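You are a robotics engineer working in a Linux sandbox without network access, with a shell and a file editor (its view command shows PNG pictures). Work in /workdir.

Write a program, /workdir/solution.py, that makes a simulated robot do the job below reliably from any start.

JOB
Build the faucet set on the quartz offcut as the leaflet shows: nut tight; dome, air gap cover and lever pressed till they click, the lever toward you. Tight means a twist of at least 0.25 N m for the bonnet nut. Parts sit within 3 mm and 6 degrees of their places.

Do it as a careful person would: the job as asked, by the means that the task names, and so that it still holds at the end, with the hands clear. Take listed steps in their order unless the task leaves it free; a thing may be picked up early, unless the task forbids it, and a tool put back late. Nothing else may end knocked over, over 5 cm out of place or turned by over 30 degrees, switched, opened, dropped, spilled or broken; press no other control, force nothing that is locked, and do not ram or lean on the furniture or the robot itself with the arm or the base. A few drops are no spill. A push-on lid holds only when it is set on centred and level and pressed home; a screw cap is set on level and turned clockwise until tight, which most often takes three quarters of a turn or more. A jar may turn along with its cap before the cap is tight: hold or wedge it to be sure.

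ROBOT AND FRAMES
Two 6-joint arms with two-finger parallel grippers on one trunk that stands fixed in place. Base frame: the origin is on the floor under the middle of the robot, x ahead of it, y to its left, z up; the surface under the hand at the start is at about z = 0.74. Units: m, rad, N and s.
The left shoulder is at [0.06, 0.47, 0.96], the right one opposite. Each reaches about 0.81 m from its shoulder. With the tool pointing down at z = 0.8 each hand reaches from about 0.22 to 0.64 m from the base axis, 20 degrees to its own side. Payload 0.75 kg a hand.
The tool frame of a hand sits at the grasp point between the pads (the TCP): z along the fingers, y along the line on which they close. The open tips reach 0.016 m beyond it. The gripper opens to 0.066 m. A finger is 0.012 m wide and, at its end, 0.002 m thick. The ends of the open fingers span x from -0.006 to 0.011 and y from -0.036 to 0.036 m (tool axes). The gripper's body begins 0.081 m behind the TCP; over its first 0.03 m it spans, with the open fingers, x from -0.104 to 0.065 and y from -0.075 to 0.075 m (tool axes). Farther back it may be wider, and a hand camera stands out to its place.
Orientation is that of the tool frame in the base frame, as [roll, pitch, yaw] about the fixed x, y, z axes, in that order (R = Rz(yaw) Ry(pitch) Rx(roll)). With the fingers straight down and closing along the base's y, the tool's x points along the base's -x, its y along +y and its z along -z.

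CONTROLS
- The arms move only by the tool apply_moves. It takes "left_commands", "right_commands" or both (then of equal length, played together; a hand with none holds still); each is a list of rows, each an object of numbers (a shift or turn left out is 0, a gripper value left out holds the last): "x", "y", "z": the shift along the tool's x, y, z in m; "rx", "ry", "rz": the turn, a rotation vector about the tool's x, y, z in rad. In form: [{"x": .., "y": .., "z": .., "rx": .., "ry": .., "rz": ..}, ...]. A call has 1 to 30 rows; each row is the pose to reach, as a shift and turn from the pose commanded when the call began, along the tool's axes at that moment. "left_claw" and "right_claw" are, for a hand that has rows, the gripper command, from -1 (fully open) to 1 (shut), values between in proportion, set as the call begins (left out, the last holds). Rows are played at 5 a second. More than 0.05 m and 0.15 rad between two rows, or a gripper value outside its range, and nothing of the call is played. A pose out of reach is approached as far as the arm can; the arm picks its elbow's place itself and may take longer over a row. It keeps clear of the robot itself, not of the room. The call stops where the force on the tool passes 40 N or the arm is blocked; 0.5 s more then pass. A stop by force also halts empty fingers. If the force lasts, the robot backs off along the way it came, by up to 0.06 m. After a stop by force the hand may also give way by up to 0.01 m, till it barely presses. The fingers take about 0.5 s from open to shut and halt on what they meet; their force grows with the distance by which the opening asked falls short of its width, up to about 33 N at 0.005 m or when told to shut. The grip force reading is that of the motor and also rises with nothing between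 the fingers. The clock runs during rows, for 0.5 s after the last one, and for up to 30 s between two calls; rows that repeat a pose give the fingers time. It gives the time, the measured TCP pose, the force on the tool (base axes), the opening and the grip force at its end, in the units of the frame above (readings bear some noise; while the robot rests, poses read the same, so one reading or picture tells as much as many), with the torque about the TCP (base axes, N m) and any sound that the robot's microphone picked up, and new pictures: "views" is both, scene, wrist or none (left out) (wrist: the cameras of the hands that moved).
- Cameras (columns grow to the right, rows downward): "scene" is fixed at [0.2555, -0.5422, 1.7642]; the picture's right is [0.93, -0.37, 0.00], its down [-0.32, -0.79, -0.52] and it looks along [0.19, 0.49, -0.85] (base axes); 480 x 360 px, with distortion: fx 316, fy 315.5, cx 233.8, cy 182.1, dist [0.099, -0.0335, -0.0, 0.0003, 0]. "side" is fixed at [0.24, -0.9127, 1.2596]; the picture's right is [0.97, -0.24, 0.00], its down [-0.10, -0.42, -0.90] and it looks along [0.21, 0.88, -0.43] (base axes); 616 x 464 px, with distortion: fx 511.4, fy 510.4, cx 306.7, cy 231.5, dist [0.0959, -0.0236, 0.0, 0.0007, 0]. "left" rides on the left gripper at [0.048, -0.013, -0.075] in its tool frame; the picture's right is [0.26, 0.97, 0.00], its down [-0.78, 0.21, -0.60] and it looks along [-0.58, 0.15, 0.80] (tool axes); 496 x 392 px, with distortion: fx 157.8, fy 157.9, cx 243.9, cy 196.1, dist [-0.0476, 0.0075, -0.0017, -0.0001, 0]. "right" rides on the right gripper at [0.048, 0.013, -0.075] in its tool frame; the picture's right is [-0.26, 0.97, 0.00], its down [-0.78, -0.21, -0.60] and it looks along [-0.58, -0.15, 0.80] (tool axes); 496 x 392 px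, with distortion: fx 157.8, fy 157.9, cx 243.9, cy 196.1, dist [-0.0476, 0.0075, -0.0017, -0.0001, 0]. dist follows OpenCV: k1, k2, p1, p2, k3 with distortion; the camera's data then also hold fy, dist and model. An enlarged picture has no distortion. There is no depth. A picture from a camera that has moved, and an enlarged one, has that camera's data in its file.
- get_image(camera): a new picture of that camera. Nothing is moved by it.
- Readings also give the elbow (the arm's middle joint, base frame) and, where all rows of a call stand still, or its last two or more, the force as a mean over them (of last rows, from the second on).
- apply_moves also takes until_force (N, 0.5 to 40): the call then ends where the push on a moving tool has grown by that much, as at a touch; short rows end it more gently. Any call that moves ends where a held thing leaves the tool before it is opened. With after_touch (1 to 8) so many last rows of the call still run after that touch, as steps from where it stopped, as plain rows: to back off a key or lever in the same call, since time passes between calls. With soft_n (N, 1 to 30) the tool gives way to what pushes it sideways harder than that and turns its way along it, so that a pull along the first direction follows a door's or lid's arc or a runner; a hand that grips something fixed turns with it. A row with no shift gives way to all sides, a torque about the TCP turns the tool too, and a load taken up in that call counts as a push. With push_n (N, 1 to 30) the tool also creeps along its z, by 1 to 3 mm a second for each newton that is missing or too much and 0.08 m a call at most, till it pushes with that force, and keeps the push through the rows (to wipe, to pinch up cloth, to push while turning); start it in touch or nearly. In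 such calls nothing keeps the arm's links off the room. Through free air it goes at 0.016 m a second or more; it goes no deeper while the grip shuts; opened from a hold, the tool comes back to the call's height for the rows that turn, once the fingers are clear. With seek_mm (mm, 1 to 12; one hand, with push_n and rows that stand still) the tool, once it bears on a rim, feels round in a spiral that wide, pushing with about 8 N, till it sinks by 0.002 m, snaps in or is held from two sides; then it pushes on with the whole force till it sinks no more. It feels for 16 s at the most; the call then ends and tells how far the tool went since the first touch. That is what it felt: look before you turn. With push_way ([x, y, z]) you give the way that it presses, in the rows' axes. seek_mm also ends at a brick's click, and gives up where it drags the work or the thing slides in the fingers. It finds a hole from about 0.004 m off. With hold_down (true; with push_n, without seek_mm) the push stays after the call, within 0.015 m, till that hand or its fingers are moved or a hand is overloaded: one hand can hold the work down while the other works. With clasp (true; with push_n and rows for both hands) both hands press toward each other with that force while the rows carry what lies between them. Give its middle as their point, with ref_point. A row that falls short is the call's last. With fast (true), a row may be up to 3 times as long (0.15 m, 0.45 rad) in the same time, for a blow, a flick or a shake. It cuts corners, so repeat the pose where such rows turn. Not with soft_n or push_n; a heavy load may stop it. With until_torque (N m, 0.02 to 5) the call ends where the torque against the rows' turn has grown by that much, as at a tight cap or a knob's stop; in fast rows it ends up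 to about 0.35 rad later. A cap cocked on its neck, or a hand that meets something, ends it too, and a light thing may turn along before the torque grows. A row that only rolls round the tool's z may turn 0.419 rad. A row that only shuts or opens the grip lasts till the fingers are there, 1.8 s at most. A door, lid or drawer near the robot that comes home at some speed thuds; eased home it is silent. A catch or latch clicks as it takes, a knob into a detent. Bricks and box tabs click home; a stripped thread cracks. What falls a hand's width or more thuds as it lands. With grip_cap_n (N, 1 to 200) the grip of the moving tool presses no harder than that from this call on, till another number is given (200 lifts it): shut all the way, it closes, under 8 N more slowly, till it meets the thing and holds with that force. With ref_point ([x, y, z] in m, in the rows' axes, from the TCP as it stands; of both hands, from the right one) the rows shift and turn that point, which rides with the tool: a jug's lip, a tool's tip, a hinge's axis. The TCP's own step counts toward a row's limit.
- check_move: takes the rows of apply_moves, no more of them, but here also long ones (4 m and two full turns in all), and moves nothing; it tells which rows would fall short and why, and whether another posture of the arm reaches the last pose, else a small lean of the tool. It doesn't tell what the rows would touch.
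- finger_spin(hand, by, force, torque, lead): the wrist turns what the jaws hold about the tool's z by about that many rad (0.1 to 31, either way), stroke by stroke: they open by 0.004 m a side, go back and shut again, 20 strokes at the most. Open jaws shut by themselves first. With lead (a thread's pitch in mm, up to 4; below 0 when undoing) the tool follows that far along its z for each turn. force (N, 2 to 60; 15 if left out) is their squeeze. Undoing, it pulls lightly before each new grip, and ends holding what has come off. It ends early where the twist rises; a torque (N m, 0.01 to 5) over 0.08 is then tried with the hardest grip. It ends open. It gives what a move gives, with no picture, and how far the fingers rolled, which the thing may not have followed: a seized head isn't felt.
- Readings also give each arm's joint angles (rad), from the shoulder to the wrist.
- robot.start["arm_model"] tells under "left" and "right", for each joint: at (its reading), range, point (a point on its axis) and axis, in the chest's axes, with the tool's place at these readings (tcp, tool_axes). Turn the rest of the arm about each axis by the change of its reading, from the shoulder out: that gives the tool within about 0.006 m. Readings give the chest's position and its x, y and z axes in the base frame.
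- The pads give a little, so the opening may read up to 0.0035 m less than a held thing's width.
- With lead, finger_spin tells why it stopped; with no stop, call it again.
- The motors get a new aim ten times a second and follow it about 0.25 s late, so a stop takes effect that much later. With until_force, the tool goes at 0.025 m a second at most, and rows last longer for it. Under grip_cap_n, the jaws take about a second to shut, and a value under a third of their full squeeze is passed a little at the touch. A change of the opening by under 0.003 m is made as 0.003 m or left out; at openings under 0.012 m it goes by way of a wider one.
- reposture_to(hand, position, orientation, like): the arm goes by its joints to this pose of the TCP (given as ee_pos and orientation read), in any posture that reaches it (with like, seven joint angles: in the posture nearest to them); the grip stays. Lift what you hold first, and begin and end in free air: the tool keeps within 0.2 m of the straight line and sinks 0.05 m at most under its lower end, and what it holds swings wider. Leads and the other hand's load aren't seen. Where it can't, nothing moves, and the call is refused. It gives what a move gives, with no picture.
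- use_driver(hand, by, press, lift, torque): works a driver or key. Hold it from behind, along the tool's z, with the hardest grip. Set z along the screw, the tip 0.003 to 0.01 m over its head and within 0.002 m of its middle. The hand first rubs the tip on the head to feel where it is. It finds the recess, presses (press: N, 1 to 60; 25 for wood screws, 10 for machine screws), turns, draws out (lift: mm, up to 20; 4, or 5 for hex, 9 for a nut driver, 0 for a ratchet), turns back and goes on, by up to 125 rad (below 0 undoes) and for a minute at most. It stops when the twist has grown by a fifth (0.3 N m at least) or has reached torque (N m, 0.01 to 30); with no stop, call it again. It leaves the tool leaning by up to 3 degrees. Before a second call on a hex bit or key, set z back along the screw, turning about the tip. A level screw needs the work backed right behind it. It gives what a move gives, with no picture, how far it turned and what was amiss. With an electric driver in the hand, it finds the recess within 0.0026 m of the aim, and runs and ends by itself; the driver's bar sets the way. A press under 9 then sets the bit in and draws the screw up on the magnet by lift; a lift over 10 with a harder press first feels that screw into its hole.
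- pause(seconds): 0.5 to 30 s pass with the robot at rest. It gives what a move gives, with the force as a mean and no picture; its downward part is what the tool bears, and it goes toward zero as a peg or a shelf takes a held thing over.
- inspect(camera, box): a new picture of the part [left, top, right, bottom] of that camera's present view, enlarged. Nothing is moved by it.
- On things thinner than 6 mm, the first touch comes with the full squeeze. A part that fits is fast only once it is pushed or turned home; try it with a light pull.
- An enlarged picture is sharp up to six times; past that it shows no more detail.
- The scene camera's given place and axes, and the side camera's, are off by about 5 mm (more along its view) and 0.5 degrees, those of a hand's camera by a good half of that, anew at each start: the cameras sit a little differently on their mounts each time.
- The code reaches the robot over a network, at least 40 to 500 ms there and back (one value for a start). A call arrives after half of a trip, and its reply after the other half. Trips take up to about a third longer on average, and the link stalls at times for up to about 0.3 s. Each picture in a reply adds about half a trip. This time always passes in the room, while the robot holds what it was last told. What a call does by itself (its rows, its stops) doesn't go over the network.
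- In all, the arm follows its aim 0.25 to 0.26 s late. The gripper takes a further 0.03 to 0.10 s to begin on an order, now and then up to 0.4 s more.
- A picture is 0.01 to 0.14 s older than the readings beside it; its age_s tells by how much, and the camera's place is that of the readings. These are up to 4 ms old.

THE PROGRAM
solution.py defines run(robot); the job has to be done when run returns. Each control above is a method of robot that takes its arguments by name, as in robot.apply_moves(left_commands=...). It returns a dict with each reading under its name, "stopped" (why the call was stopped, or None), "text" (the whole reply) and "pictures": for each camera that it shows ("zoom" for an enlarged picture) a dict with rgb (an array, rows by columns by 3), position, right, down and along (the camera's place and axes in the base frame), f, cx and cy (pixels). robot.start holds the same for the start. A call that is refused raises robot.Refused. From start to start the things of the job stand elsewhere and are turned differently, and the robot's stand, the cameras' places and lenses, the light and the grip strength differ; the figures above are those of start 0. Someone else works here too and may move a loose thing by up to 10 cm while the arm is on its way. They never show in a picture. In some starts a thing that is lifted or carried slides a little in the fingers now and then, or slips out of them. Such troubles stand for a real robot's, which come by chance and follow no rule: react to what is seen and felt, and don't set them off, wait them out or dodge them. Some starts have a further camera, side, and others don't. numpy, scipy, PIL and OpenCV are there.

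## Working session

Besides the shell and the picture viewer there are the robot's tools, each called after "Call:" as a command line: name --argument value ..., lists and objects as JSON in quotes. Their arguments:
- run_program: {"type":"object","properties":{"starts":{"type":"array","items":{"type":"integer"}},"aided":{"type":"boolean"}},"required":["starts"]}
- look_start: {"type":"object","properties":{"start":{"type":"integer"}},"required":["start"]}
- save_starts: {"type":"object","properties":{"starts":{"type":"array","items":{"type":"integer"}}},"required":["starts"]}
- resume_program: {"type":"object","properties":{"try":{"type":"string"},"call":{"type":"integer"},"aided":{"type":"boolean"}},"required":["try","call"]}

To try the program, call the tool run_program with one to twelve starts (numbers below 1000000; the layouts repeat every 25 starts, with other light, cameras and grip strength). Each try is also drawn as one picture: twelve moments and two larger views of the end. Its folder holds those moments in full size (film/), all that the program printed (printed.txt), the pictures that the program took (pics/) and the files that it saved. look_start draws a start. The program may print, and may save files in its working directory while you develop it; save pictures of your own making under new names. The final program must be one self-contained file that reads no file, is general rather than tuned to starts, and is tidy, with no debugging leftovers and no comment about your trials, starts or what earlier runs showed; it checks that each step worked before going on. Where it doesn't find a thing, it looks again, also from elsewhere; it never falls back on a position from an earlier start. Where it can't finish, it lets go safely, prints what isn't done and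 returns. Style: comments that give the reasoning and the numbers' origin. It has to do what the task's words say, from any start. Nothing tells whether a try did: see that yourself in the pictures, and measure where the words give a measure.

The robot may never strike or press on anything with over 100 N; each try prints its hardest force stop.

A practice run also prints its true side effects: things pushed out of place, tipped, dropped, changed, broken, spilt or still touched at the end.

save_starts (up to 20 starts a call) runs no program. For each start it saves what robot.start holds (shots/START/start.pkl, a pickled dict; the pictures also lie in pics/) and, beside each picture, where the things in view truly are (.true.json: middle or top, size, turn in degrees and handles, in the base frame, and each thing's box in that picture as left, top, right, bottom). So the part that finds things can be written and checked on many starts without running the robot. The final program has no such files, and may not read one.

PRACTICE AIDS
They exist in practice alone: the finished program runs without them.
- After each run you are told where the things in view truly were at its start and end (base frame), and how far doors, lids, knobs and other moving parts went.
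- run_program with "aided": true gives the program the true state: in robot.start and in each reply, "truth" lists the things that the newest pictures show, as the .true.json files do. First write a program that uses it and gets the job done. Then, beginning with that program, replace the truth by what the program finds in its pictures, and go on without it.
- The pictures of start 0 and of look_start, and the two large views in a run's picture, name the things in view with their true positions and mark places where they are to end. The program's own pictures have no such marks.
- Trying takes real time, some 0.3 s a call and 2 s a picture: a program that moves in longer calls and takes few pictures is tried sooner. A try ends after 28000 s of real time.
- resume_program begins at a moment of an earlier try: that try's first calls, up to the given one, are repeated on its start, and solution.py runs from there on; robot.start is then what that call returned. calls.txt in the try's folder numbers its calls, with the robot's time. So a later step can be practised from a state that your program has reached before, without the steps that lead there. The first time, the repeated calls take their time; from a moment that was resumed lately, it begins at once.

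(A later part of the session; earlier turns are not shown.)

Call:
run_program --starts '[207,205,214,215,217,218,220,221,222,223,224]'

```text
start 207: the program ran to its end; ended at 2574 s after 1367 calls; force stops 0; side effects: none; picture: runs/021_start207/film.png
truly, at the start (base frame, m): base ring middle [0.5, 0.15, 0.764], turned -90.0 degrees; bearing ring middle [0.5, 0.235, 0.762], turned -90.0 degrees; swivel spout middle [0.712, 0.219, 0.773], turned 87.0 degrees; bearing ring middle [0.5, 0.32, 0.762], turned -90.0 degrees; faucet cartridge middle [0.459, -0.042, 0.788], turned -153.0 degrees; soap pump middle [0.678, -0.464, 0.762], turned -176.0 degrees; bonnet nut middle [0.526, -0.35, 0.764], turned 83.0 degrees; dome cover middle [0.413, -0.379, 0.755], turned 148.0 degrees; faucet lever middle [0.685, -0.267, 0.77], turned 12.0 degrees; air gap cover middle [0.581, -0.494, 0.778], turned -21.0 degrees; quartz offcut middle [0.575, -0.065, 0.817], turned -90.0 degrees; faucet kit board middle [0.585, -0.065, 0.769], turned -90.0 degrees
truly, at the end (base frame, m): base ring middle [0.542, -0.098, 0.812], turned 108.0 degrees; bearing ring middle [0.541, -0.099, 0.872], turned -83.0 degrees; swivel spout middle [0.46, -0.08, 0.862], turned -103.0 degrees; bearing ring middle [0.542, -0.099, 0.819], turned -162.0 degrees; faucet cartridge middle [0.54, -0.099, 0.895], turned -106.0 degrees; soap pump middle [0.677, -0.466, 0.762], turned -176.0 degrees; bonnet nut middle [0.542, -0.099, 0.887], turned -24.0 degrees; dome cover middle [0.41, -0.38, 0.755], turned 147.0 degrees; faucet lever middle [0.684, -0.267, 0.77], turned 13.0 degrees; air gap cover middle [0.58, -0.496, 0.778], turned -21.0 degrees; polishing cloth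 middle [0.549, 0.475, 0.766], its own corners [[0.607, 0.551, 0.744], [0.565, 0.455, 0.742], [0.454, 0.549, 0.744], [0.65, 0.427, 0.751]], 21% lying open; purple t-shirt middle [0.537, -0.658, 0.784], its own corners (two of the hem, then the upper outer ends) [[0.545, -0.752, 0.743], [0.519, -0.648, 0.742], [0.666, -0.739, 0.752], [0.478, -0.727, 0.741]], the middle of its top edge [0.569, -0.548, 0.745], 12% lying open
Stopped: the nut isn't to be found.
Not done: nut, dome, lever, air gap cover, soap pump

start 205: the program ran to its end; ended at 1592 s after 819 calls; force stops 0; side effects: none; picture: runs/021_start205/film.png
truly, at the start (base frame, m): base ring middle [0.45, 0.2, 0.764], turned -90.0 degrees; bearing ring middle [0.45, 0.285, 0.762], turned -90.0 degrees; swivel spout middle [0.607, 0.314, 0.778], turned -144.0 degrees; bearing ring middle [0.45, 0.37, 0.762], turned -90.0 degrees; faucet cartridge middle [0.418, -0.039, 0.788], turned 66.0 degrees; soap pump middle [0.659, -0.277, 0.762], turned 108.0 degrees; bonnet nut middle [0.419, -0.298, 0.764], turned -151.0 degrees; dome cover middle [0.499, -0.43, 0.759], turned -19.0 degrees; faucet lever middle [0.548, -0.243, 0.77], turned -103.0 degrees; air gap cover middle [0.505, -0.349, 0.778], turned -31.0 degrees; quartz offcut middle [0.525, -0.015, 0.817], turned -90.0 degrees; faucet kit board middle [0.535, -0.015, 0.769], turned -90.0 degrees
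truly, at the end (base frame, m): base ring middle [0.524, -0.015, 0.812], turned -74.0 degrees; bearing ring middle [0.525, -0.015, 0.819], turned -164.0 degrees; swivel spout middle [0.441, -0.014, 0.862], turned -91.0 degrees; bearing ring middle [0.524, -0.015, 0.872], turned -172.0 degrees; faucet cartridge middle [0.522, -0.015, 0.895], turned -93.0 degrees; soap pump middle [0.496, -0.11, 0.822], turned -91.0 degrees; bonnet nut middle [0.524, -0.015, 0.887], turned -57.0 degrees; dome cover middle [0.524, -0.015, 0.906], turned 0.0 degrees; faucet lever middle [0.485, -0.014, 0.932], turned -92.0 degrees; air gap cover middle [0.524, 0.08, 0.836], turned -132.0 degrees; polishing cloth middle [0.499, 0.525, 0.766], its own corners [[0.557, 0.601, 0.744], [0.515, 0.505, 0.742], [0.404, 0.599, 0.744], [0.6, 0.477, 0.751]], 21% lying open; purple t-shirt middle [0.487, -0.608, 0.784], its own corners (two of the hem, then the upper outer ends) [[0.495, -0.702, 0.743], [0.469, -0.598, 0.742], [0.616, -0.689, 0.752], [0.428, -0.677, 0.741]], the middle of its top edge [0.519, -0.498, 0.745], 12% lying open
The faucet set is built.

start 214: the program ran to its end; ended at 767 s after 363 calls; force stops 0; side effects: none; picture: runs/021_start214/film.png
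truly, at the start (base frame, m): base ring middle [0.45, 0.2, 0.764], turned -90.0 degrees; bearing ring middle [0.45, 0.285, 0.762], turned -90.0 degrees; swivel spout middle [0.629, 0.314, 0.778], turned -105.0 degrees; bearing ring middle [0.45, 0.37, 0.762], turned -90.0 degrees; faucet cartridge middle [0.412, -0.193, 0.788], turned -123.0 degrees; soap pump middle [0.534, -0.317, 0.762], turned 102.0 degrees; bonnet nut middle [0.392, -0.108, 0.764], turned -5.0 degrees; dome cover middle [0.379, -0.362, 0.759], turned -171.0 degrees; faucet lever middle [0.605, -0.23, 0.775], turned -90.0 degrees; air gap cover middle [0.544, -0.433, 0.778], turned 178.0 degrees; quartz offcut middle [0.525, -0.015, 0.817], turned -90.0 degrees; faucet kit board middle [0.535, -0.015, 0.769], turned -90.0 degrees
truly, at the end (base frame, m): base ring middle [0.525, -0.015, 0.812], turned 15.0 degrees; bearing ring middle [0.525, -0.015, 0.819], turned -164.0 degrees; swivel spout middle [0.441, -0.015, 0.861], turned -90.0 degrees; bearing ring middle [0.525, -0.015, 0.872], turned -165.0 degrees; faucet cartridge middle [0.447, -0.136, 0.77], turned -5.0 degrees; soap pump middle [0.533, -0.317, 0.762], turned 102.0 degrees; bonnet nut middle [0.392, -0.108, 0.764], turned -5.0 degrees; dome cover middle [0.379, -0.362, 0.759], turned -171.0 degrees; faucet lever middle [0.605, -0.23, 0.775], turned -90.0 degrees; air gap cover middle [0.544, -0.433, 0.778], turned 178.0 degrees; purple t-shirt middle [0.487, -0.608, 0.784], its own corners (two of the hem, then the upper outer ends) [[0.495, -0.702, 0.743], [0.469, -0.598, 0.742], [0.616, -0.689, 0.752], [0.428, -0.677, 0.741]], the middle of its top edge [0.519, -0.498, 0.745], 12% lying open; polishing cloth middle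 [0.499, 0.525, 0.766], its own corners [[0.557, 0.601, 0.744], [0.515, 0.505, 0.742], [0.404, 0.599, 0.744], [0.6, 0.477, 0.751]], 21% lying open
Stopped: no grip brings the cartridge to its seat.
Not done: cartridge, nut, dome, lever, air gap cover, soap pump

start 215: the program ran to its end; ended at 1782 s after 884 calls; force stops 0; side effects: none; picture: runs/021_start215/film.png
truly, at the start (base frame, m): base ring middle [0.45, 0.2, 0.764], turned -90.0 degrees; bearing ring middle [0.45, 0.285, 0.762], turned -90.0 degrees; swivel spout middle [0.627, 0.324, 0.773], turned 71.0 degrees; bearing ring middle [0.45, 0.37, 0.762], turned -90.0 degrees; faucet cartridge middle [0.39, -0.038, 0.788], turned 69.0 degrees; soap pump middle [0.691, -0.374, 0.762], turned -130.0 degrees; bonnet nut middle [0.397, -0.295, 0.764], turned 25.0 degrees; dome cover middle [0.477, -0.396, 0.759], turned -86.0 degrees; faucet lever middle [0.589, -0.23, 0.77], turned -3.0 degrees; air gap cover middle [0.615, -0.441, 0.778], turned -115.0 degrees; quartz offcut middle [0.525, -0.015, 0.817], turned -90.0 degrees; faucet kit board middle [0.535, -0.015, 0.769], turned -90.0 degrees
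truly, at the end (base frame, m): base ring middle [0.515, -0.023, 0.812], turned -48.0 degrees; bearing ring middle [0.516, -0.024, 0.819], turned -174.0 degrees; swivel spout middle [0.432, -0.018, 0.862], turned -94.0 degrees; bearing ring middle [0.515, -0.024, 0.872], turned -69.0 degrees; faucet cartridge middle [0.514, -0.024, 0.895], turned -94.0 degrees; soap pump middle [0.483, -0.117, 0.822], turned -92.0 degrees; bonnet nut middle [0.516, -0.024, 0.887], turned 98.0 degrees; dome cover middle [0.516, -0.024, 0.906], turned -100.0 degrees; faucet lever middle [0.477, -0.021, 0.932], turned -94.0 degrees; air gap cover middle [0.521, 0.071, 0.836], turned 28.0 degrees; purple t-shirt middle [0.487, -0.608, 0.784], its own corners (two of the hem, then the upper outer ends) [[0.495, -0.702, 0.743], [0.469, -0.598, 0.742], [0.616, -0.689, 0.752], [0.428, -0.677, 0.741]], the middle of its top edge [0.519, -0.498, 0.745], 12% lying open; polishing cloth middle [0.499, 0.525, 0.766], its own corners [[0.557, 0.601, 0.744], [0.515, 0.505, 0.742], [0.404, 0.599, 0.744], [0.6, 0.477, 0.751]], 21% lying open
The faucet set is built.

start 217: the program ran to its end; ended at 1882 s after 1027 calls; force stops 0; side effects: none; picture: runs/021_start217/film.png
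truly, at the start (base frame, m): base ring middle [0.45, 0.2, 0.764], turned -90.0 degrees; bearing ring middle [0.45, 0.285, 0.762], turned -90.0 degrees; swivel spout middle [0.654, 0.321, 0.773], turned 132.0 degrees; bearing ring middle [0.45, 0.37, 0.762], turned -90.0 degrees; faucet cartridge middle [0.478, -0.199, 0.788], turned -172.0 degrees; soap pump middle [0.566, -0.316, 0.762], turned 23.0 degrees; bonnet nut middle [0.36, -0.287, 0.76], turned 34.0 degrees; dome cover middle [0.494, -0.422, 0.759], turned -72.0 degrees; faucet lever middle [0.605, -0.23, 0.775], turned -90.0 degrees; air gap cover middle [0.582, -0.385, 0.778], turned 87.0 degrees; quartz offcut middle [0.525, -0.015, 0.817], turned -90.0 degrees; faucet kit board middle [0.535, -0.015, 0.769], turned -90.0 degrees
truly, at the end (base frame, m): base ring middle [0.522, -0.018, 0.812], turned -44.0 degrees; bearing ring middle [0.522, -0.018, 0.819], turned -147.0 degrees; swivel spout middle [0.438, -0.018, 0.862], turned -90.0 degrees; bearing ring middle [0.521, -0.018, 0.872], turned -89.0 degrees; faucet cartridge middle [0.521, -0.018, 0.895], turned -94.0 degrees; soap pump middle [0.493, -0.114, 0.822], turned -89.0 degrees; bonnet nut middle [0.522, -0.018, 0.887], turned -111.0 degrees; dome cover middle [0.522, -0.018, 0.906], turned 20.0 degrees; faucet lever middle [0.483, -0.016, 0.932], turned -94.0 degrees; air gap cover middle [0.522, 0.077, 0.836], turned 15.0 degrees; purple t-shirt middle [0.487, -0.608, 0.784], its own corners (two of the hem, then the upper outer ends) [[0.495, -0.702, 0.743], [0.469, -0.598, 0.742], [0.616, -0.689, 0.752], [0.428, -0.677, 0.741]], the middle of its top edge [0.519, -0.498, 0.745], 12% lying open; polishing cloth middle [0.499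, 0.525, 0.766], its own corners [[0.557, 0.601, 0.744], [0.515, 0.505, 0.742], [0.404, 0.599, 0.744], [0.6, 0.477, 0.751]], 21% lying open
The faucet set is built.

start 218: the program ran to its end; ended at 1533 s after 777 calls; force stops 1, the hardest at 40 N; side effects: none; picture: runs/021_start218/film.png
truly, at the start (base frame, m): base ring middle [0.45, 0.2, 0.764], turned -90.0 degrees; bearing ring middle [0.45, 0.285, 0.762], turned -90.0 degrees; swivel spout middle [0.595, 0.283, 0.795], turned 180.0 degrees; bearing ring middle [0.45, 0.37, 0.762], turned -90.0 degrees; faucet cartridge middle [0.394, -0.024, 0.788], turned -94.0 degrees; soap pump middle [0.506, -0.373, 0.762], turned 110.0 degrees; bonnet nut middle [0.406, -0.111, 0.764], turned -72.0 degrees; dome cover middle [0.44, -0.391, 0.759], turned 27.0 degrees; faucet lever middle [0.605, -0.23, 0.775], turned -90.0 degrees; air gap cover middle [0.637, -0.392, 0.778], turned -27.0 degrees; quartz offcut middle [0.525, -0.015, 0.817], turned -90.0 degrees; faucet kit board middle [0.535, -0.015, 0.769], turned -90.0 degrees; polishing cloth middle [0.499, 0.525, 0.766], its own corners [[0.557, 0.601, 0.744], [0.515, 0.505, 0.742], [0.404, 0.599, 0.744], [0.6, 0.477, 0.751]], 21% lying open
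truly, at the end (base frame, m): base ring middle [0.519, -0.019, 0.812], turned -47.0 degrees; bearing ring middle [0.519, -0.019, 0.819], turned -167.0 degrees; swivel spout middle [0.435, -0.016, 0.862], turned -93.0 degrees; bearing ring middle [0.519, -0.02, 0.872], turned -169.0 degrees; faucet cartridge middle [0.517, -0.02, 0.895], turned -93.0 degrees; soap pump middle [0.486, -0.113, 0.822], turned -92.0 degrees; bonnet nut middle [0.519, -0.019, 0.887], turned -54.0 degrees; dome cover middle [0.519, -0.019, 0.906], turned 14.0 degrees; faucet lever middle [0.479, -0.02, 0.932], turned -90.0 degrees; air gap cover middle [0.523, 0.076, 0.836], turned -5.0 degrees; purple t-shirt middle [0.487, -0.608, 0.784], its own corners (two of the hem, then the upper outer ends) [[0.495, -0.702, 0.743], [0.469, -0.598, 0.742], [0.616, -0.689, 0.752], [0.428, -0.677, 0.741]], the middle of its top edge [0.519, -0.498, 0.745], 12% lying open; polishing cloth middle [0.499, 0.525, 0.766], its own corners [[0.557, 0.601, 0.744], [0.515, 0.505, 0.742], [0.404, 0.599, 0.744], [0.6, 0.477, 0.751]], 21% lying open
The faucet set is built.

start 220: the program ran to its end; ended at 1755 s after 811 calls; force stops 0; side effects: none; picture: runs/021_start220/film.png
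truly, at the start (base frame, m): base ring middle [0.45, 0.2, 0.764], turned -90.0 degrees; bearing ring middle [0.45, 0.285, 0.762], turned -90.0 degrees; swivel spout middle [0.655, 0.314, 0.771], turned -77.0 degrees; bearing ring middle [0.45, 0.37, 0.762], turned -90.0 degrees; faucet cartridge middle [0.388, -0.027, 0.788], turned -39.0 degrees; soap pump middle [0.63, -0.278, 0.762], turned 159.0 degrees; bonnet nut middle [0.389, -0.113, 0.764], turned 44.0 degrees; dome cover middle [0.354, -0.384, 0.754], turned 135.0 degrees; faucet lever middle [0.599, -0.205, 0.77], turned 87.0 degrees; air gap cover middle [0.636, -0.447, 0.778], turned 57.0 degrees; quartz offcut middle [0.525, -0.015, 0.817], turned -90.0 degrees; faucet kit board middle [0.535, -0.015, 0.769], turned -90.0 degrees
truly, at the end (base frame, m): base ring middle [0.524, -0.015, 0.812], turned -28.0 degrees; bearing ring middle [0.525, -0.015, 0.819], turned -75.0 degrees; swivel spout middle [0.44, -0.015, 0.862], turned -90.0 degrees; bearing ring middle [0.524, -0.016, 0.872], turned -19.0 degrees; faucet cartridge middle [0.523, -0.015, 0.895], turned -90.0 degrees; soap pump middle [0.497, -0.11, 0.822], turned -90.0 degrees; bonnet nut middle [0.524, -0.015, 0.887], turned -18.0 degrees; dome cover middle [0.524, -0.015, 0.906], turned -30.0 degrees; faucet lever middle [0.485, -0.016, 0.932], turned -90.0 degrees; air gap cover middle [0.524, 0.08, 0.836], turned 41.0 degrees; purple t-shirt middle [0.487, -0.608, 0.784], its own corners (two of the hem, then the upper outer ends) [[0.495, -0.702, 0.743], [0.469, -0.598, 0.742], [0.616, -0.689, 0.752], [0.428, -0.677, 0.741]], the middle of its top edge [0.519, -0.498, 0.745], 12% lying open; polishing cloth middle [0.499, 0.525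, 0.766], its own corners [[0.557, 0.601, 0.744], [0.515, 0.505, 0.742], [0.404, 0.599, 0.744], [0.6, 0.477, 0.751]], 21% lying open
The faucet set is built.

start 221: the program ran to its end; ended at 1093 s after 459 calls; force stops 7, the hardest at 64 N; side effects: none; picture: runs/021_start221/film.png
truly, at the start (base frame, m): base ring middle [0.45, 0.1, 0.764], turned -90.0 degrees; bearing ring middle [0.45, 0.185, 0.762], turned -90.0 degrees; swivel spout middle [0.622, 0.178, 0.795], turned -157.0 degrees; bearing ring middle [0.45, 0.27, 0.762], turned -90.0 degrees; faucet cartridge middle [0.385, -0.11, 0.788], turned -168.0 degrees; soap pump middle [0.519, -0.476, 0.762], turned -90.0 degrees; bonnet nut middle [0.424, -0.354, 0.764], turned -91.0 degrees; dome cover middle [0.392, -0.526, 0.759], turned -161.0 degrees; faucet lever middle [0.605, -0.33, 0.775], turned -90.0 degrees; air gap cover middle [0.658, -0.5, 0.778], turned -50.0 degrees; quartz offcut middle [0.525, -0.115, 0.817], turned -90.0 degrees; faucet kit board middle [0.535, -0.115, 0.769], turned -90.0 degrees
truly, at the end (base frame, m): base ring middle [0.525, -0.104, 0.812], turned -112.0 degrees; bearing ring middle [0.524, -0.104, 0.819], turned -81.0 degrees; swivel spout middle [0.533, -0.187, 0.862], turned 6.0 degrees; bearing ring middle [0.524, -0.104, 0.871], turned -80.0 degrees; faucet cartridge middle [0.486, -0.312, 0.768], turned -154.0 degrees; soap pump middle [0.519, -0.475, 0.762], turned -90.0 degrees; bonnet nut middle [0.424, -0.354, 0.764], turned -91.0 degrees; dome cover middle [0.392, -0.526, 0.759], turned -161.0 degrees; faucet lever middle [0.606, -0.33, 0.775], turned -90.0 degrees; air gap cover middle [0.658, -0.5, 0.778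], turned -50.0 degrees; polishing cloth middle [0.499, 0.425, 0.766], its own corners [[0.557, 0.501, 0.744], [0.515, 0.405, 0.742], [0.404, 0.499, 0.744], [0.6, 0.377, 0.751]], 21% lying open; purple t-shirt middle [0.487, -0.708, 0.784], its own corners (two of the hem, then the upper outer ends) [[0.495, -0.802, 0.743], [0.469, -0.698, 0.742], [0.616, -0.789, 0.752], [0.428, -0.777, 0.741]], the middle of its top edge [0.519, -0.598, 0.745], 12% lying open
Stopped: stopped in row 11 (right hand): the force on the tool passed its limit at 40 N (the readings are from after the stop); the commanded pose is now the measured one.
Not done: cartridge, nut, dome, lever, air gap cover, soap pump

start 222: the program ran to its end; ended at 1861 s after 1021 calls; force stops 0; side effects: none; picture: runs/021_start222/film.png
truly, at the start (base frame, m): base ring middle [0.45, 0.2, 0.764], turned -90.0 degrees; bearing ring middle [0.45, 0.285, 0.762], turned -90.0 degrees; swivel spout middle [0.626, 0.33, 0.773], turned 68.0 degrees; bearing ring middle [0.45, 0.37, 0.762], turned -90.0 degrees; faucet cartridge middle [0.312, -0.191, 0.759], turned 95.0 degrees; soap pump middle [0.729, -0.389, 0.75], turned 71.0 degrees; bonnet nut middle [0.367, -0.123, 0.762], turned -168.0 degrees; dome cover middle [0.441, -0.371, 0.759], turned 85.0 degrees; faucet lever middle [0.605, -0.23, 0.775], turned -90.0 degrees; air gap cover middle [0.609, -0.426, 0.778], turned 115.0 degrees; quartz offcut middle [0.525, -0.015, 0.817], turned -90.0 degrees; faucet kit board middle [0.535, -0.015, 0.769], turned -90.0 degrees
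truly, at the end (base frame, m): base ring middle [0.517, -0.022, 0.812], turned 12.0 degrees; bearing ring middle [0.518, -0.022, 0.819], turned -63.0 degrees; swivel spout middle [0.434, -0.018, 0.862], turned -93.0 degrees; bearing ring middle [0.517, -0.023, 0.872], turned -84.0 degrees; faucet cartridge middle [0.516, -0.023, 0.895], turned -93.0 degrees; soap pump middle [0.485, -0.116, 0.822], turned -92.0 degrees; bonnet nut middle [0.517, -0.022, 0.887], turned 43.0 degrees; dome cover middle [0.517, -0.022, 0.906], turned -180.0 degrees; faucet lever middle [0.479, -0.021, 0.932], turned -93.0 degrees; air gap cover middle [0.522, 0.073, 0.836], turned 33.0 degrees; purple t-shirt middle [0.487, -0.608, 0.784], its own corners (two of the hem, then the upper outer ends) [[0.495, -0.702, 0.743], [0.469, -0.598, 0.742], [0.616, -0.689, 0.752], [0.428, -0.677, 0.741]], the middle of its top edge [0.519, -0.498, 0.745], 12% lying open; polishing cloth middle [0.499, 0.525, 0.766], its own corners [[0.557, 0.601, 0.744], [0.515, 0.505, 0.742], [0.404, 0.599, 0.744], [0.6, 0.477, 0.751]], 21% lying open
The faucet set is built.

start 223: the program ran to its end; ended at 603 s after 264 calls; force stops 0; side effects: none; picture: runs/021_start223/film.png
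truly, at the start (base frame, m): base ring middle [0.45, 0.25, 0.764], turned -90.0 degrees; bearing ring middle [0.45, 0.335, 0.762], turned -90.0 degrees; swivel spout middle [0.61, 0.326, 0.778], turned -124.0 degrees; bearing ring middle [0.45, 0.42, 0.762], turned -90.0 degrees; faucet cartridge middle [0.392, -0.017, 0.788], turned 13.0 degrees; soap pump middle [0.647, -0.393, 0.758], turned 92.0 degrees; bonnet nut middle [0.483, -0.193, 0.764], turned -4.0 degrees; dome cover middle [0.41, -0.379, 0.759], turned 165.0 degrees; faucet lever middle [0.614, -0.206, 0.77], turned 98.0 degrees; air gap cover middle [0.727, -0.3, 0.763], turned 95.0 degrees; quartz offcut middle [0.525, 0.035, 0.817], turned -90.0 degrees; faucet kit board middle [0.535, 0.035, 0.769], turned -90.0 degrees
truly, at the end (base frame, m): base ring middle [0.525, 0.035, 0.812], turned -150.0 degrees; bearing ring middle [0.45, 0.335, 0.762], turned -90.0 degrees; swivel spout middle [0.598, 0.296, 0.771], turned -35.0 degrees; bearing ring middle [0.525, 0.035, 0.819], turned -163.0 degrees; faucet cartridge middle [0.392, -0.017, 0.788], turned 13.0 degrees; soap pump middle [0.647, -0.393, 0.758], turned 92.0 degrees; bonnet nut middle [0.483, -0.193, 0.764], turned -4.0 degrees; dome cover middle [0.41, -0.379, 0.759], turned 165.0 degrees; faucet lever middle [0.614, -0.206, 0.77], turned 98.0 degrees; air gap cover middle [0.727, -0.3, 0.763], turned 95.0 degrees; purple t-shirt middle [0.487, -0.558, 0.784], its own corners (two of the hem, then the upper outer ends) [[0.495, -0.652, 0.743], [0.469, -0.548, 0.742], [0.616, -0.639, 0.752], [0.428, -0.627, 0.741]], the middle of its top edge [0.519, -0.448, 0.745], 12% lying open; polishing cloth middle [0.499, 0.575, 0.766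], its own corners [[0.557, 0.651, 0.744], [0.515, 0.555, 0.742], [0.404, 0.649, 0.744], [0.6, 0.527, 0.751]], 21% lying open
Stopped: no grip brings the spout to its seat.
Not done: spout, upper bearing ring, cartridge, nut, dome, lever, air gap cover, soap pump

start 224: the program ran to its end; ended at 1467 s after 707 calls; force stops 0; side effects: none; picture: runs/021_start224/film.png
truly, at the start (base frame, m): base ring middle [0.45, 0.1, 0.764], turned -90.0 degrees; bearing ring middle [0.45, 0.185, 0.762], turned -90.0 degrees; swivel spout middle [0.646, 0.228, 0.778], turned -163.0 degrees; bearing ring middle [0.45, 0.27, 0.762], turned -90.0 degrees; faucet cartridge middle [0.379, -0.278, 0.788], turned 26.0 degrees; soap pump middle [0.556, -0.513, 0.762], turned 98.0 degrees; bonnet nut middle [0.397, -0.093, 0.764], turned 73.0 degrees; dome cover middle [0.354, -0.452, 0.754], turned -92.0 degrees; faucet lever middle [0.607, -0.312, 0.77], turned 111.0 degrees; air gap cover middle [0.641, -0.499, 0.778], turned 167.0 degrees; quartz offcut middle [0.525, -0.115, 0.817], turned -90.0 degrees; faucet kit board middle [0.535, -0.115, 0.769], turned -90.0 degrees
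truly, at the end (base frame, m): base ring middle [0.524, -0.115, 0.812], turned -135.0 degrees; bearing ring middle [0.524, -0.115, 0.872], turned -1.0 degrees; swivel spout middle [0.441, -0.115, 0.862], turned -90.0 degrees; bearing ring middle [0.525, -0.115, 0.819], turned -136.0 degrees; faucet cartridge middle [0.523, -0.115, 0.895], turned -89.0 degrees; soap pump middle [0.496, -0.211, 0.822], turned -88.0 degrees; bonnet nut middle [0.524, -0.115, 0.887], turned -171.0 degrees; dome cover middle [0.524, -0.115, 0.906], turned 108.0 degrees; faucet lever middle [0.485, -0.118, 0.932], turned -87.0 degrees; air gap cover middle [0.525, -0.02, 0.836], turned 117.0 degrees; polishing cloth middle [0.499, 0.425, 0.766], its own corners [[0.557, 0.501, 0.744], [0.515, 0.405, 0.742], [0.404, 0.499, 0.744], [0.6, 0.377, 0.751]], 21% lying open; purple t-shirt middle [0.487, -0.708, 0.784], its own corners (two of the hem, then the upper outer ends) [[0.495, -0.802, 0.743], [0.469, -0.698, 0.742], [0.616, -0.789, 0.752], [0.428, -0.777, 0.741]], the middle of its top edge [0.519, -0.598, 0.745], 12% lying open
The faucet set is built.
```

```bash
cd /workdir; for r in runs/021_*; do echo "== $r"; grep -E "TROUBLE|risky|stopped=[^N]" $r/notes.txt | cut -c1-150 | awk '{k=$0; sub(/^\[[0-9]+\]/,"",k); if (k!=p) print; p=k}' | head -24; done
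```

```text
== runs/021_start205
[154]    -> stopped=stopped in row 10 (left hand): the held thing left the tool; the commanded pose is now the measured one heard=None
[154] TROUBLE what=stopped in row 10 (left hand): the held thing left the tool; the commanded pose is now the measured one
[275]    risky risk=-0.25 aside=[True False] tight=[ 9.8 10. ]
[637]    risky risk=0.30 aside=[False False] tight=[27.5 15.3]
[657]    risky risk=-0.01 aside=[True False] tight=[16.3 12.9]
[758]    risky risk=-0.07 aside=[True False] tight=[ 7. 40.]
== runs/021_start207
[195] TROUBLE what=the spout has been moved
[213] TROUBLE what=the hand doesn't get to the spout
[345]    risky risk=0.09 aside=[True False] tight=[17.9 12.4]
[423] TROUBLE what=the hand doesn't get to the nut
[541]    -> stopped=stopped in row 2 (right hand): the held thing left the tool; the commanded pose is now the measured one heard=None
[621]    -> stopped=stopped in row 6 (right hand): the held thing left the tool; the commanded pose is now the measured one heard=None
[621] TROUBLE what=stopped in row 6 (right hand): the held thing left the tool; the commanded pose is now the measured one
[666]    -> stopped=stopped in row 2 (right hand): the held thing left the tool; the commanded pose is now the measured one heard=None
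[765]    -> stopped=stopped in row 6 (right hand): the held thing left the tool; the commanded pose is now the measured one heard=None
[765] TROUBLE what=stopped in row 6 (right hand): the held thing left the tool; the commanded pose is now the measured one
[810]    -> stopped=stopped in row 2 (right hand): the held thing left the tool; the commanded pose is now the measured one heard=None
[839]    -> stopped=stopped in row 6 (right hand): the held thing left the tool; the commanded pose is now the measured one heard=None
[839] TROUBLE what=stopped in row 6 (right hand): the held thing left the tool; the commanded pose is now the measured one
[887]    -> stopped=stopped in row 2 (right hand): the held thing left the tool; the commanded pose is now the measured one heard=None
[911]    -> stopped=stopped in row 4 (right hand): the held thing left the tool; the commanded pose is now the measured one heard=None
[948]    -> stopped=stopped in row 2 (right hand): the held thing left the tool; the commanded pose is now the measured one heard=None
[981]    -> stopped=stopped in row 4 (right hand): the held thing left the tool; the commanded pose is now the measured one heard=None
[1018]    -> stopped=stopped in row 2 (right hand): the held thing left the tool; the commanded pose is now the measured one heard=None
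[1064]    -> stopped=stopped in row 1 (right hand): the held thing left the tool; the commanded pose is now the measured one heard=None
[1075]    -> stopped=stopped in row 2 (right hand): the held thing left the tool; the commanded pose is now the measured one heard=None
[1116]    -> stopped=stopped in row 1 (right hand): the held thing left the tool; the commanded pose is now the measured one heard=None
[1126] TROUBLE what=the nut isn't on its post
[1205] TROUBLE what=the nut isn't to be found
== runs/021_start214
[155]    -> stopped=stopped in row 10 (left hand): the held thing left the tool; the commanded pose is now the measured one heard=None
[155] TROUBLE what=stopped in row 10 (left hand): the held thing left the tool; the commanded pose is now the measured one
[268]    -> stopped=stopped in row 4 (right hand): the held thing left the tool; the commanded pose is now the measured one heard=None
[268] TROUBLE what=stopped in row 4 (right hand): the held thing left the tool; the commanded pose is now the measured one
[275] TROUBLE what=no grip brings the cartridge to its seat
== runs/021_start215
[237]    risky risk=-0.21 aside=[True False] tight=[ 8.9 12.1]
[243]    risky risk=-0.04 aside=[True False] tight=[16.1 40. ]
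[292]    -> stopped=stopped in row 4 (right hand): the held thing left the tool; the commanded pose is now the measured one heard=None
[292] TROUBLE what=stopped in row 4 (right hand): the held thing left the tool; the commanded pose is now the measured one
[523]    -> stopped=stopped in row 2 (right hand): the held thing left the tool; the commanded pose is now the measured one heard=None
[531]    -> stopped=stopped in row 4 (right hand): the held thing left the tool; the commanded pose is now the measured one heard=None
[531] TROUBLE what=stopped in row 4 (right hand): the held thing left the tool; the commanded pose is now the measured one
[709]    risky risk=0.04 aside=[False True] tight=[25.2 14.2]
[791]    risky risk=0.13 aside=[False True] tight=[16.  13.1]
[816]    risky risk=-0.04 aside=[True False] tight=[10.8 40. ]
[822] TROUBLE what=the soap pump isn't where it was
== runs/021_start217
[155]    -> stopped=stopped in row 10 (left hand): the held thing left the tool; the commanded pose is now the measured one heard=None
[155] TROUBLE what=stopped in row 10 (left hand): the held thing left the tool; the commanded pose is now the measured one
[175]    -> stopped=stopped in row 4 (left hand): the held thing left the tool; the commanded pose is now the measured one heard=thud
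[175] TROUBLE what=stopped in row 4 (left hand): the held thing left the tool; the commanded pose is now the measured one
[424]    -> stopped=stopped in row 2 (right hand): the held thing left the tool; the commanded pose is now the measured one heard=None
[663] TROUBLE what=the dome jams
[758] TROUBLE what=the lever has shifted in the fingers
[825]    risky risk=0.19 aside=[False True] tight=[11.4 13.7]
[848]    risky risk=-0.03 aside=[True False] tight=[15.  12.9]
[916] TROUBLE what=the soap pump has shifted in the fingers
[956] TROUBLE what=the soap pump isn't where it was
== runs/021_start218
[262]    risky risk=0.64 aside=[True False] tight=[11.2 12.4]
[300]    risky risk=0.01 aside=[True False] tight=[17.  17.9]
[530]    -> stopped=stopped in row 5 (right hand): the force on the tool passed its limit at 40 N (the readings are from after the stop); the commande
[530] TROUBLE what=stopped in row 5 (right hand): the force on the tool passed its limit at 40 N (the readings are from after the stop); the commanded
[578] TROUBLE what=the lever jams
[645]    risky risk=0.10 aside=[False True] tight=[23.3 11.9]
[652]    risky risk=0.25 aside=[False False] tight=[ 9.5 40. ]
[668]    risky risk=-0.06 aside=[True False] tight=[13.4 12.9]
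[724]    risky risk=-0.12 aside=[True False] tight=[ 7.2 40. ]
== runs/021_start220
[252]    risky risk=0.19 aside=[False False] tight=[10.9 28.4]
[628]    risky risk=0.19 aside=[False True] tight=[26.2 15.8]
[726]    risky risk=0.13 aside=[False True] tight=[25.  13.3]
[746]    risky risk=0.13 aside=[True False] tight=[12.5 40. ]
== runs/021_start221
[270]    risky risk=0.23 aside=[False True] tight=[40.  16.4]
[279]    risky risk=0.82 aside=[True False] tight=[-0.2 12.4]
[280]    -> stopped=stopped in row 12 (right hand): the force on the tool passed its limit at 40 N (the readings are from after the stop); the command
[280] TROUBLE what=stopped in row 12 (right hand): the force on the tool passed its limit at 40 N (the readings are from after the stop); the commande
[284]    risky risk=0.57 aside=[True False] tight=[-0.6 12.4]
[285]    -> stopped=stopped in row 12 (right hand): the force on the tool passed its limit at 40 N (the readings are from after the stop); the command
[285] TROUBLE what=stopped in row 12 (right hand): the force on the tool passed its limit at 40 N (the readings are from after the stop); the commande
[289]    risky risk=-0.16 aside=[False True] tight=[ 7.6 17.3]
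[302] TROUBLE what=the cartridge isn't where it was
[323]    -> stopped=stopped in row 4 (right hand): the force on the tool passed its limit at 44 N (the readings are from after the stop); the commande
[323] TROUBLE what=stopped in row 4 (right hand): the force on the tool passed its limit at 44 N (the readings are from after the stop); the commanded
[335]    -> stopped=stopped in row 5 (right hand): the force on the tool passed its limit at 50 N (the readings are from after the stop); the commande
[335] TROUBLE what=stopped in row 5 (right hand): the force on the tool passed its limit at 50 N (the readings are from after the stop); the commanded
[355] TROUBLE what=the hand doesn't get to the cartridge
[390]    -> stopped=stopped in row 4 (right hand): the force on the tool passed its limit at 43 N (the readings are from after the stop); the commande
[390] TROUBLE what=stopped in row 4 (right hand): the force on the tool passed its limit at 43 N (the readings are from after the stop); the commanded
[410]    risky risk=-0.13 aside=[True False] tight=[18.2 12.4]
[411]    -> stopped=stopped in row 7 (right hand): the held thing left the tool; the commanded pose is now the measured one heard=None
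[411] TROUBLE what=stopped in row 7 (right hand): the held thing left the tool; the commanded pose is now the measured one
[423]    -> stopped=stopped in row 5 (right hand): the force on the tool passed its limit at 64 N (the readings are from after the stop); the commande
[423] TROUBLE what=stopped in row 5 (right hand): the force on the tool passed its limit at 64 N (the readings are from after the stop); the commanded
[436]    -> stopped=stopped in row 11 (right hand): the force on the tool passed its limit at 40 N (the readings are from after the stop); the command
[436] TROUBLE what=stopped in row 11 (right hand): the force on the tool passed its limit at 40 N (the readings are from after the stop); the commande
[452]    risky risk=-0.07 aside=[True False] tight=[17.6 21.9]
== runs/021_start222
[478]    -> stopped=stopped in row 1 (right hand): the held thing left the tool; the commanded pose is now the measured one heard=None
[490]    -> stopped=stopped in row 6 (right hand): the held thing left the tool; the commanded pose is now the measured one heard=None
[490] TROUBLE what=stopped in row 6 (right hand): the held thing left the tool; the commanded pose is now the measured one
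[516]    -> stopped=stopped in row 6 (right hand): the held thing left the tool; the commanded pose is now the measured one heard=None
[516] TROUBLE what=stopped in row 6 (right hand): the held thing left the tool; the commanded pose is now the measured one
[562]    -> stopped=stopped in row 2 (right hand): the held thing left the tool; the commanded pose is now the measured one heard=None
[696] TROUBLE what=the dome jams
[749] TROUBLE what=the lever has been moved
[833]    risky risk=0.34 aside=[False False] tight=[29.  13.8]
[950]    risky risk=-0.08 aside=[True False] tight=[ 8.9 40. ]
== runs/021_start223
[169]    -> stopped=stopped in row 7 (left hand): the held thing left the tool; the commanded pose is now the measured one heard=None
[169] TROUBLE what=stopped in row 7 (left hand): the held thing left the tool; the commanded pose is now the measured one
[176] TROUBLE what=no grip brings the spout to its seat
== runs/021_start224
[313]    risky risk=-0.30 aside=[False True] tight=[33.8 -4.4]
[323]    risky risk=-0.14 aside=[True False] tight=[ 2.3 19.6]
[659]    risky risk=-0.02 aside=[True False] tight=[10.6 40. ]
```

```bash
cd /workdir; grep -E "sweep|stroke|twist|seat nut|TROUBLE|mounted nut" runs/021_start207/notes.txt | cut -c1-150 | head -130
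```

```text
[195] TROUBLE what=the spout has been moved
[213] TROUBLE what=the hand doesn't get to the spout
[392] #137 seat nut ev=13.09 slab=[-0.2 -0.8  0.2 -2.8 -0.7  6.6]
[396] #139 seat nut ev=11.95 slab=[ 0.1 -0.4  0.2 -0.8 -1.1 -4.3]
[403] #141 seat nut ev=8.74 slab=[-1.  -0.1 -0.2 -0.2  2.1 -3.9]
[410] #142 seat nut ev=11.95 slab=[ 0.1  0.1  0.3 -0.6  2.5  0.7]
[412] #143 seat nut ev=8.11 slab=[ 0.3  1.2  0.2 -2.4  5.6  2.6]
[412] #144 mounted nut ev=26.04 T=[ -0.2   0.1  72.8   0.4   0.5 -45.8]
[412] #145 mounted nut ev=26.04 T=[ -0.2   0.1  72.8   0.4   0.5 -45.8]
[412] sweep arm=right turn=-101.61 tilt=44.00
[423] TROUBLE what=the hand doesn't get to the nut
[428] #148 seat nut ev=9.67 slab=[-1.1 -1.5  0.2 -1.   3.2 -4.5]
[430] #149 seat nut ev=7.75 slab=[ 0.3  0.9  0.2 -5.1  4.7  8.6]
[430] #150 mounted nut ev=26.84 T=[ -0.1   0.1  72.8   0.5   0.4 -45.2]
[430] #151 mounted nut ev=26.84 T=[ -0.1   0.1  72.8   0.5   0.4 -45.2]
[430] sweep arm=right turn=-106.45 tilt=44.00
[441] #154 seat nut ev=4.99 slab=[-0.4 -0.2  0.2  0.5  6.  -2.9]
[441] #155 mounted nut ev=11.09 T=[  0.1  -0.5  73.2   0.8  -0.6 -39.1]
[447] stroke z=73.22 end=-106.45 M=0.21 off=[ 0.  -1.8 -3.3 -2.7  5.9 -5.4]
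[450] #156 seat nut ev=5.86 slab=[-0.1 -1.   0.2 -3.2  2.1  8.8]
[450] #157 mounted nut ev=11.54 T=[ -0.3   0.2  72.7   0.4  -0.1 -45.4]
[455] stroke z=72.67 end=-106.45 M=0.22 off=[-1.2 -0.8 -4.7 -5.4 11.3 -0.5]
[458] #158 seat nut ev=6.64 slab=[-0.9  0.3 -0.1 -0.7  6.2 -8.1]
[458] #159 mounted nut ev=11.09 T=[  0.1  -0.2  72.4   0.5  -0.5 -45. ]
[462] stroke z=72.40 end=-106.45 M=0.19 off=[  1.7  -2.1  -0.3   6.1   4.7 -11.8]
[465] #160 seat nut ev=6.76 slab=[-0.1 -0.6  0.1 -5.1  5.2 -2.2]
[465] #161 mounted nut ev=10.83 T=[ -0.2  -0.   71.9   0.5  -0.3 -45.1]
[469] stroke z=71.89 end=-106.45 M=0.15 off=[-0.2 -1.3 -2.2 -1.4  9.7 -9. ]
[472] #162 seat nut ev=6.14 slab=[-0.9  0.4  0.1 -0.3  7.6 -1.9]
[472] #163 mounted nut ev=10.46 T=[  0.   -0.5  71.5   0.4  -0.5 -43.7]
[476] stroke z=71.55 end=-106.45 M=0.23 off=[ 1.1 -2.1 -2.6  2.6  5.9 -5.2]
[479] #164 seat nut ev=7.08 slab=[-0.7 -1.3  0.2 -4.8  7.4 -1.1]
[479] #165 mounted nut ev=10.39 T=[ -0.1   0.2  71.    0.4  -0.3 -45.1]
[485] stroke z=71.01 end=-106.45 M=0.21 off=[ 0.5 -1.2  0.4  1.9  1.9 -2.5]
[488] #166 seat nut ev=6.50 slab=[-0.1 -0.   0.  -6.6  5.7  1.4]
[488] #167 mounted nut ev=10.17 T=[ -0.3  -0.2  70.8   0.7  -0.2 -42.9]
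[492] stroke z=70.76 end=-106.45 M=0.19 off=[ 0.3 -1.7 -0.2  1.3  2.1 -0.6]
[495] #168 seat nut ev=7.39 slab=[-0.8 -1.1 -0.  -6.5  8.2 -7.5]
[495] #169 mounted nut ev=10.94 T=[ -0.1   0.2  70.2   0.6  -0.3 -45.3]
[500] stroke z=70.20 end=-106.45 M=0.16 off=[-1.5 -0.5 -4.9  0.9 16.  -7. ]
[503] #170 seat nut ev=6.46 slab=[-0.6 -0.3 -0.1 -6.7  7.4  1.5]
[503] #171 mounted nut ev=10.81 T=[ -0.3  -0.1  69.8   0.7  -0.4 -45.2]
[507] stroke z=69.77 end=-106.45 M=0.20 off=[-0.2 -1.2 -2.1 -0.2  6.8 -2.4]
[510] #172 seat nut ev=7.70 slab=[-0.5 -0.4 -0.2 -7.2  7.1 11.1]
[510] #173 mounted nut ev=11.00 T=[ -0.4  -0.6  69.5   0.7  -0.5 -51.4]
[514] stroke z=69.47 end=-106.45 M=0.15 off=[-0.1 -1.2 -1.9  1.7  9.6 -5.8]
[517] #174 seat nut ev=6.44 slab=[-0.4  0.8 -0.1  2.   5.2 -4. ]
[517] #175 mounted nut ev=11.59 T=[ -0.4  -1.3  69.3   0.1  -0.6 -47.4]
[521] twist yaw=128.13 M=[-80. -32.   9.] nut=[] slab=[]
[522] twist yaw=126.82 M=[-99. -39.  17.] nut=[] slab=[]
[523] twist yaw=125.54 M=[-93. -33.  10.] nut=[] slab=[]
[524] twist yaw=124.37 M=[-100.  -34.    8.] nut=[] slab=[]
[525] twist yaw=123.29 M=[-103.  -46.   15.] nut=[] slab=[]
[526] twist yaw=122.20 M=[-91. -74.  11.] nut=[] slab=[]
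[527] twist yaw=121.12 M=[-88. -46.  16.] nut=[] slab=[]
[528] twist yaw=120.15 M=[-85. -66.  12.] nut=[] slab=[]
[529] twist yaw=119.02 M=[-85. -66.  19.] nut=[] slab=[]
[530] twist yaw=117.81 M=[-87. -51.  11.] nut=[] slab=[]
[531] twist yaw=116.74 M=[-97. -50.  13.] nut=[] slab=[]
[532] twist yaw=115.64 M=[-85. -51.  16.] nut=[] slab=[]
[533] twist yaw=114.54 M=[-86. -51.  15.] nut=[] slab=[]
[534] twist yaw=113.26 M=[-86. -56.  13.] nut=[] slab=[]
[535] twist yaw=111.69 M=[-74. -44.  17.] nut=[] slab=[]
[536] twist yaw=110.32 M=[-78. -46.  11.] nut=[] slab=[]
[537] twist yaw=108.91 M=[-73. -43.  14.] nut=[] slab=[]
[538] twist yaw=107.28 M=[-72. -35.  17.] nut=[] slab=[]
[539] twist yaw=105.66 M=[-80. -39.  20.] nut=[] slab=[]
[540] twist yaw=103.77 M=[-69. -34.  17.] nut=[] slab=[]
[541] twist yaw=100.86 M=[-25.   1.   0.] nut=[] slab=[]
[542] twist yaw=99.29 M=[-87. -68.  38.] nut=[] slab=[]
[543] twist yaw=97.86 M=[-93. -73.  39.] nut=[] slab=[]
[553] stroke z=69.31 end=-106.45 M=0.21 off=[  3.6  -2.9   9.4  20.2  -0.8 -23.5]
[556] #176 seat nut ev=5.71 slab=[-0.5 -1.7  0.1  0.7  0.7  4.3]
[556] #177 mounted nut ev=13.12 T=[ -0.1   0.6  68.2  -0.4   0.4 -43.3]
[563] stroke z=68.21 end=-106.45 M=0.22 off=[-2.   0.2  1.9 11.4 11.  -8.8]
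[566] #178 seat nut ev=6.07 slab=[-0.4  0.5  0.3 -5.6  2.2 -4.5]
[566] #179 mounted nut ev=13.29 T=[  0.1   0.1  67.7   0.1   0.4 -44.3]
[573] stroke z=67.68 end=-106.45 M=0.21 off=[  3.1  -1.9  13.5  25.   -8.3 -14.3]
[576] #180 seat nut ev=7.00 slab=[-0.1 -0.1  0.1 -5.8  2.8 -2.7]
[576] #181 mounted nut ev=13.12 T=[  0.1  -0.2  67.3   0.2   0.5 -44.4]
[583] stroke z=67.26 end=-106.45 M=0.25 off=[  6.3  -4.3   9.   24.4  -6.  -20.1]
[586] #182 seat nut ev=5.82 slab=[-0.4 -1.2  0.1 -4.1  2.9 -0.3]
[586] #183 mounted nut ev=12.99 T=[  0.1   0.2  67.1   0.    0.5 -46.1]
[592] twist yaw=127.19 M=[  1. -37.  17.] nut=[] slab=[]
[593] twist yaw=125.19 M=[-34. -27.  41.] nut=[] slab=[]
[594] twist yaw=123.55 M=[-30. -37.  46.] nut=[] slab=[]
[595] twist yaw=120.27 M=[ 0.  2. -7.] nut=[] slab=[]
[596] twist yaw=119.40 M=[-81. -56.  22.] nut=[] slab=[]
[597] twist yaw=118.27 M=[-81. -76.  17.] nut=[] slab=[]
[598] twist yaw=117.17 M=[-59. -99.  30.] nut=[] slab=[]
[599] twist yaw=116.53 M=[ -67. -103.   26.] nut=[] slab=[]
[600] twist yaw=115.70 M=[ -61. -102.   26.] nut=[] slab=[]
[601] twist yaw=114.44 M=[-73. -78.  24.] nut=[] slab=[]
[602] twist yaw=113.19 M=[-47. -86.  25.] nut=[] slab=[]
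[603] twist yaw=111.58 M=[-37. -83.  22.] nut=[] slab=[]
[604] twist yaw=109.52 M=[-27. -71.  23.] nut=[] slab=[]
[605] twist yaw=107.55 M=[-44. -67.  13.] nut=[] slab=[]
[606] twist yaw=105.78 M=[-52. -74.  -7.] nut=[] slab=[]
[607] twist yaw=104.16 M=[-90. -74. -14.] nut=[] slab=[]
[608] twist yaw=102.41 M=[-77. -66. -27.] nut=[] slab=[]
[609] twist yaw=100.25 M=[-87. -52. -41.] nut=[] slab=[]
[610] twist yaw=97.98 M=[-97. -41. -54.] nut=[] slab=[]
[611] twist yaw=96.66 M=[-15.  -1.  -6.] nut=[] slab=[]
[621] TROUBLE what=stopped in row 6 (right hand): the held thing left the tool; the commanded pose is now the measured one
[627] #184 seat nut ev=10.06 slab=[ -3.8  -3.2   0.1   1.9   4.1 -13.4]
[629] #185 seat nut ev=10.00 slab=[  0.3  -0.4  -0.3   0.8   3.9 -11.3]
[629] #186 mounted nut ev=28.29 T=[  0.4   0.1  66.7  -0.1  -1.3 -43.8]
[629] #187 mounted nut ev=28.29 T=[  0.4   0.1  66.7  -0.1  -1.3 -43.8]
[629] sweep arm=right turn=-106.45 tilt=44.00
[638] #190 seat nut ev=6.34 slab=[-0.7  1.   0.1 -4.9  4.4 13.7]
[638] #191 mounted nut ev=12.39 T=[ -0.   -0.6  67.3   0.6  -0.4 -42.2]
[644] stroke z=67.30 end=-106.45 M=0.32 off=[-0.1 -1.6 -5.2  1.  13.1 -7.7]
[647] #192 seat nut ev=7.10 slab=[-0.5 -0.6 -0.3 -7.4  5.3 -2.4]
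[647] #193 mounted nut ev=12.02 T=[ -0.1  -0.7  67.5   0.8  -0.4 -41.2]
[651] twist yaw=130.20 M=[-65. -29.  41.] nut=[] slab=[]
[652] twist yaw=128.99 M=[-79. -36.  35.] nut=[] slab=[]
[653] twist yaw=127.97 M=[-61. -61.  24.] nut=[] slab=[]
[654] twist yaw=126.67 M=[-54. -53.  29.] nut=[] slab=[]
[655] twist yaw=125.32 M=[-69. -37.  23.] nut=[] slab=[]
[656] twist yaw=124.05 M=[-61. -53.  27.] nut=[] slab=[]
[657] twist yaw=122.95 M=[-70. -46.  32.] nut=[] slab=[]
[658] twist yaw=121.87 M=[-65. -70.  23.] nut=[] slab=[]
[659] twist yaw=120.90 M=[-64. -46.  46.] nut=[] slab=[]
[660] twist yaw=119.82 M=[-75. -54.  37.] nut=[] slab=[]
[661] twist yaw=118.60 M=[-64. -38.  45.] nut=[] slab=[]
[662] twist yaw=117.28 M=[-49. -41.  51.] nut=[] slab=[]
[663] twist yaw=115.96 M=[-55. -41.  42.] nut=[] slab=[]
[664] twist yaw=114.50 M=[-53. -34.  42.] nut=[] slab=[]
[665] twist yaw=113.11 M=[-44. -47.  36.] nut=[] slab=[]
[666] twist yaw=109.96 M=[  6. -20. -16.] nut=[] slab=[]
```

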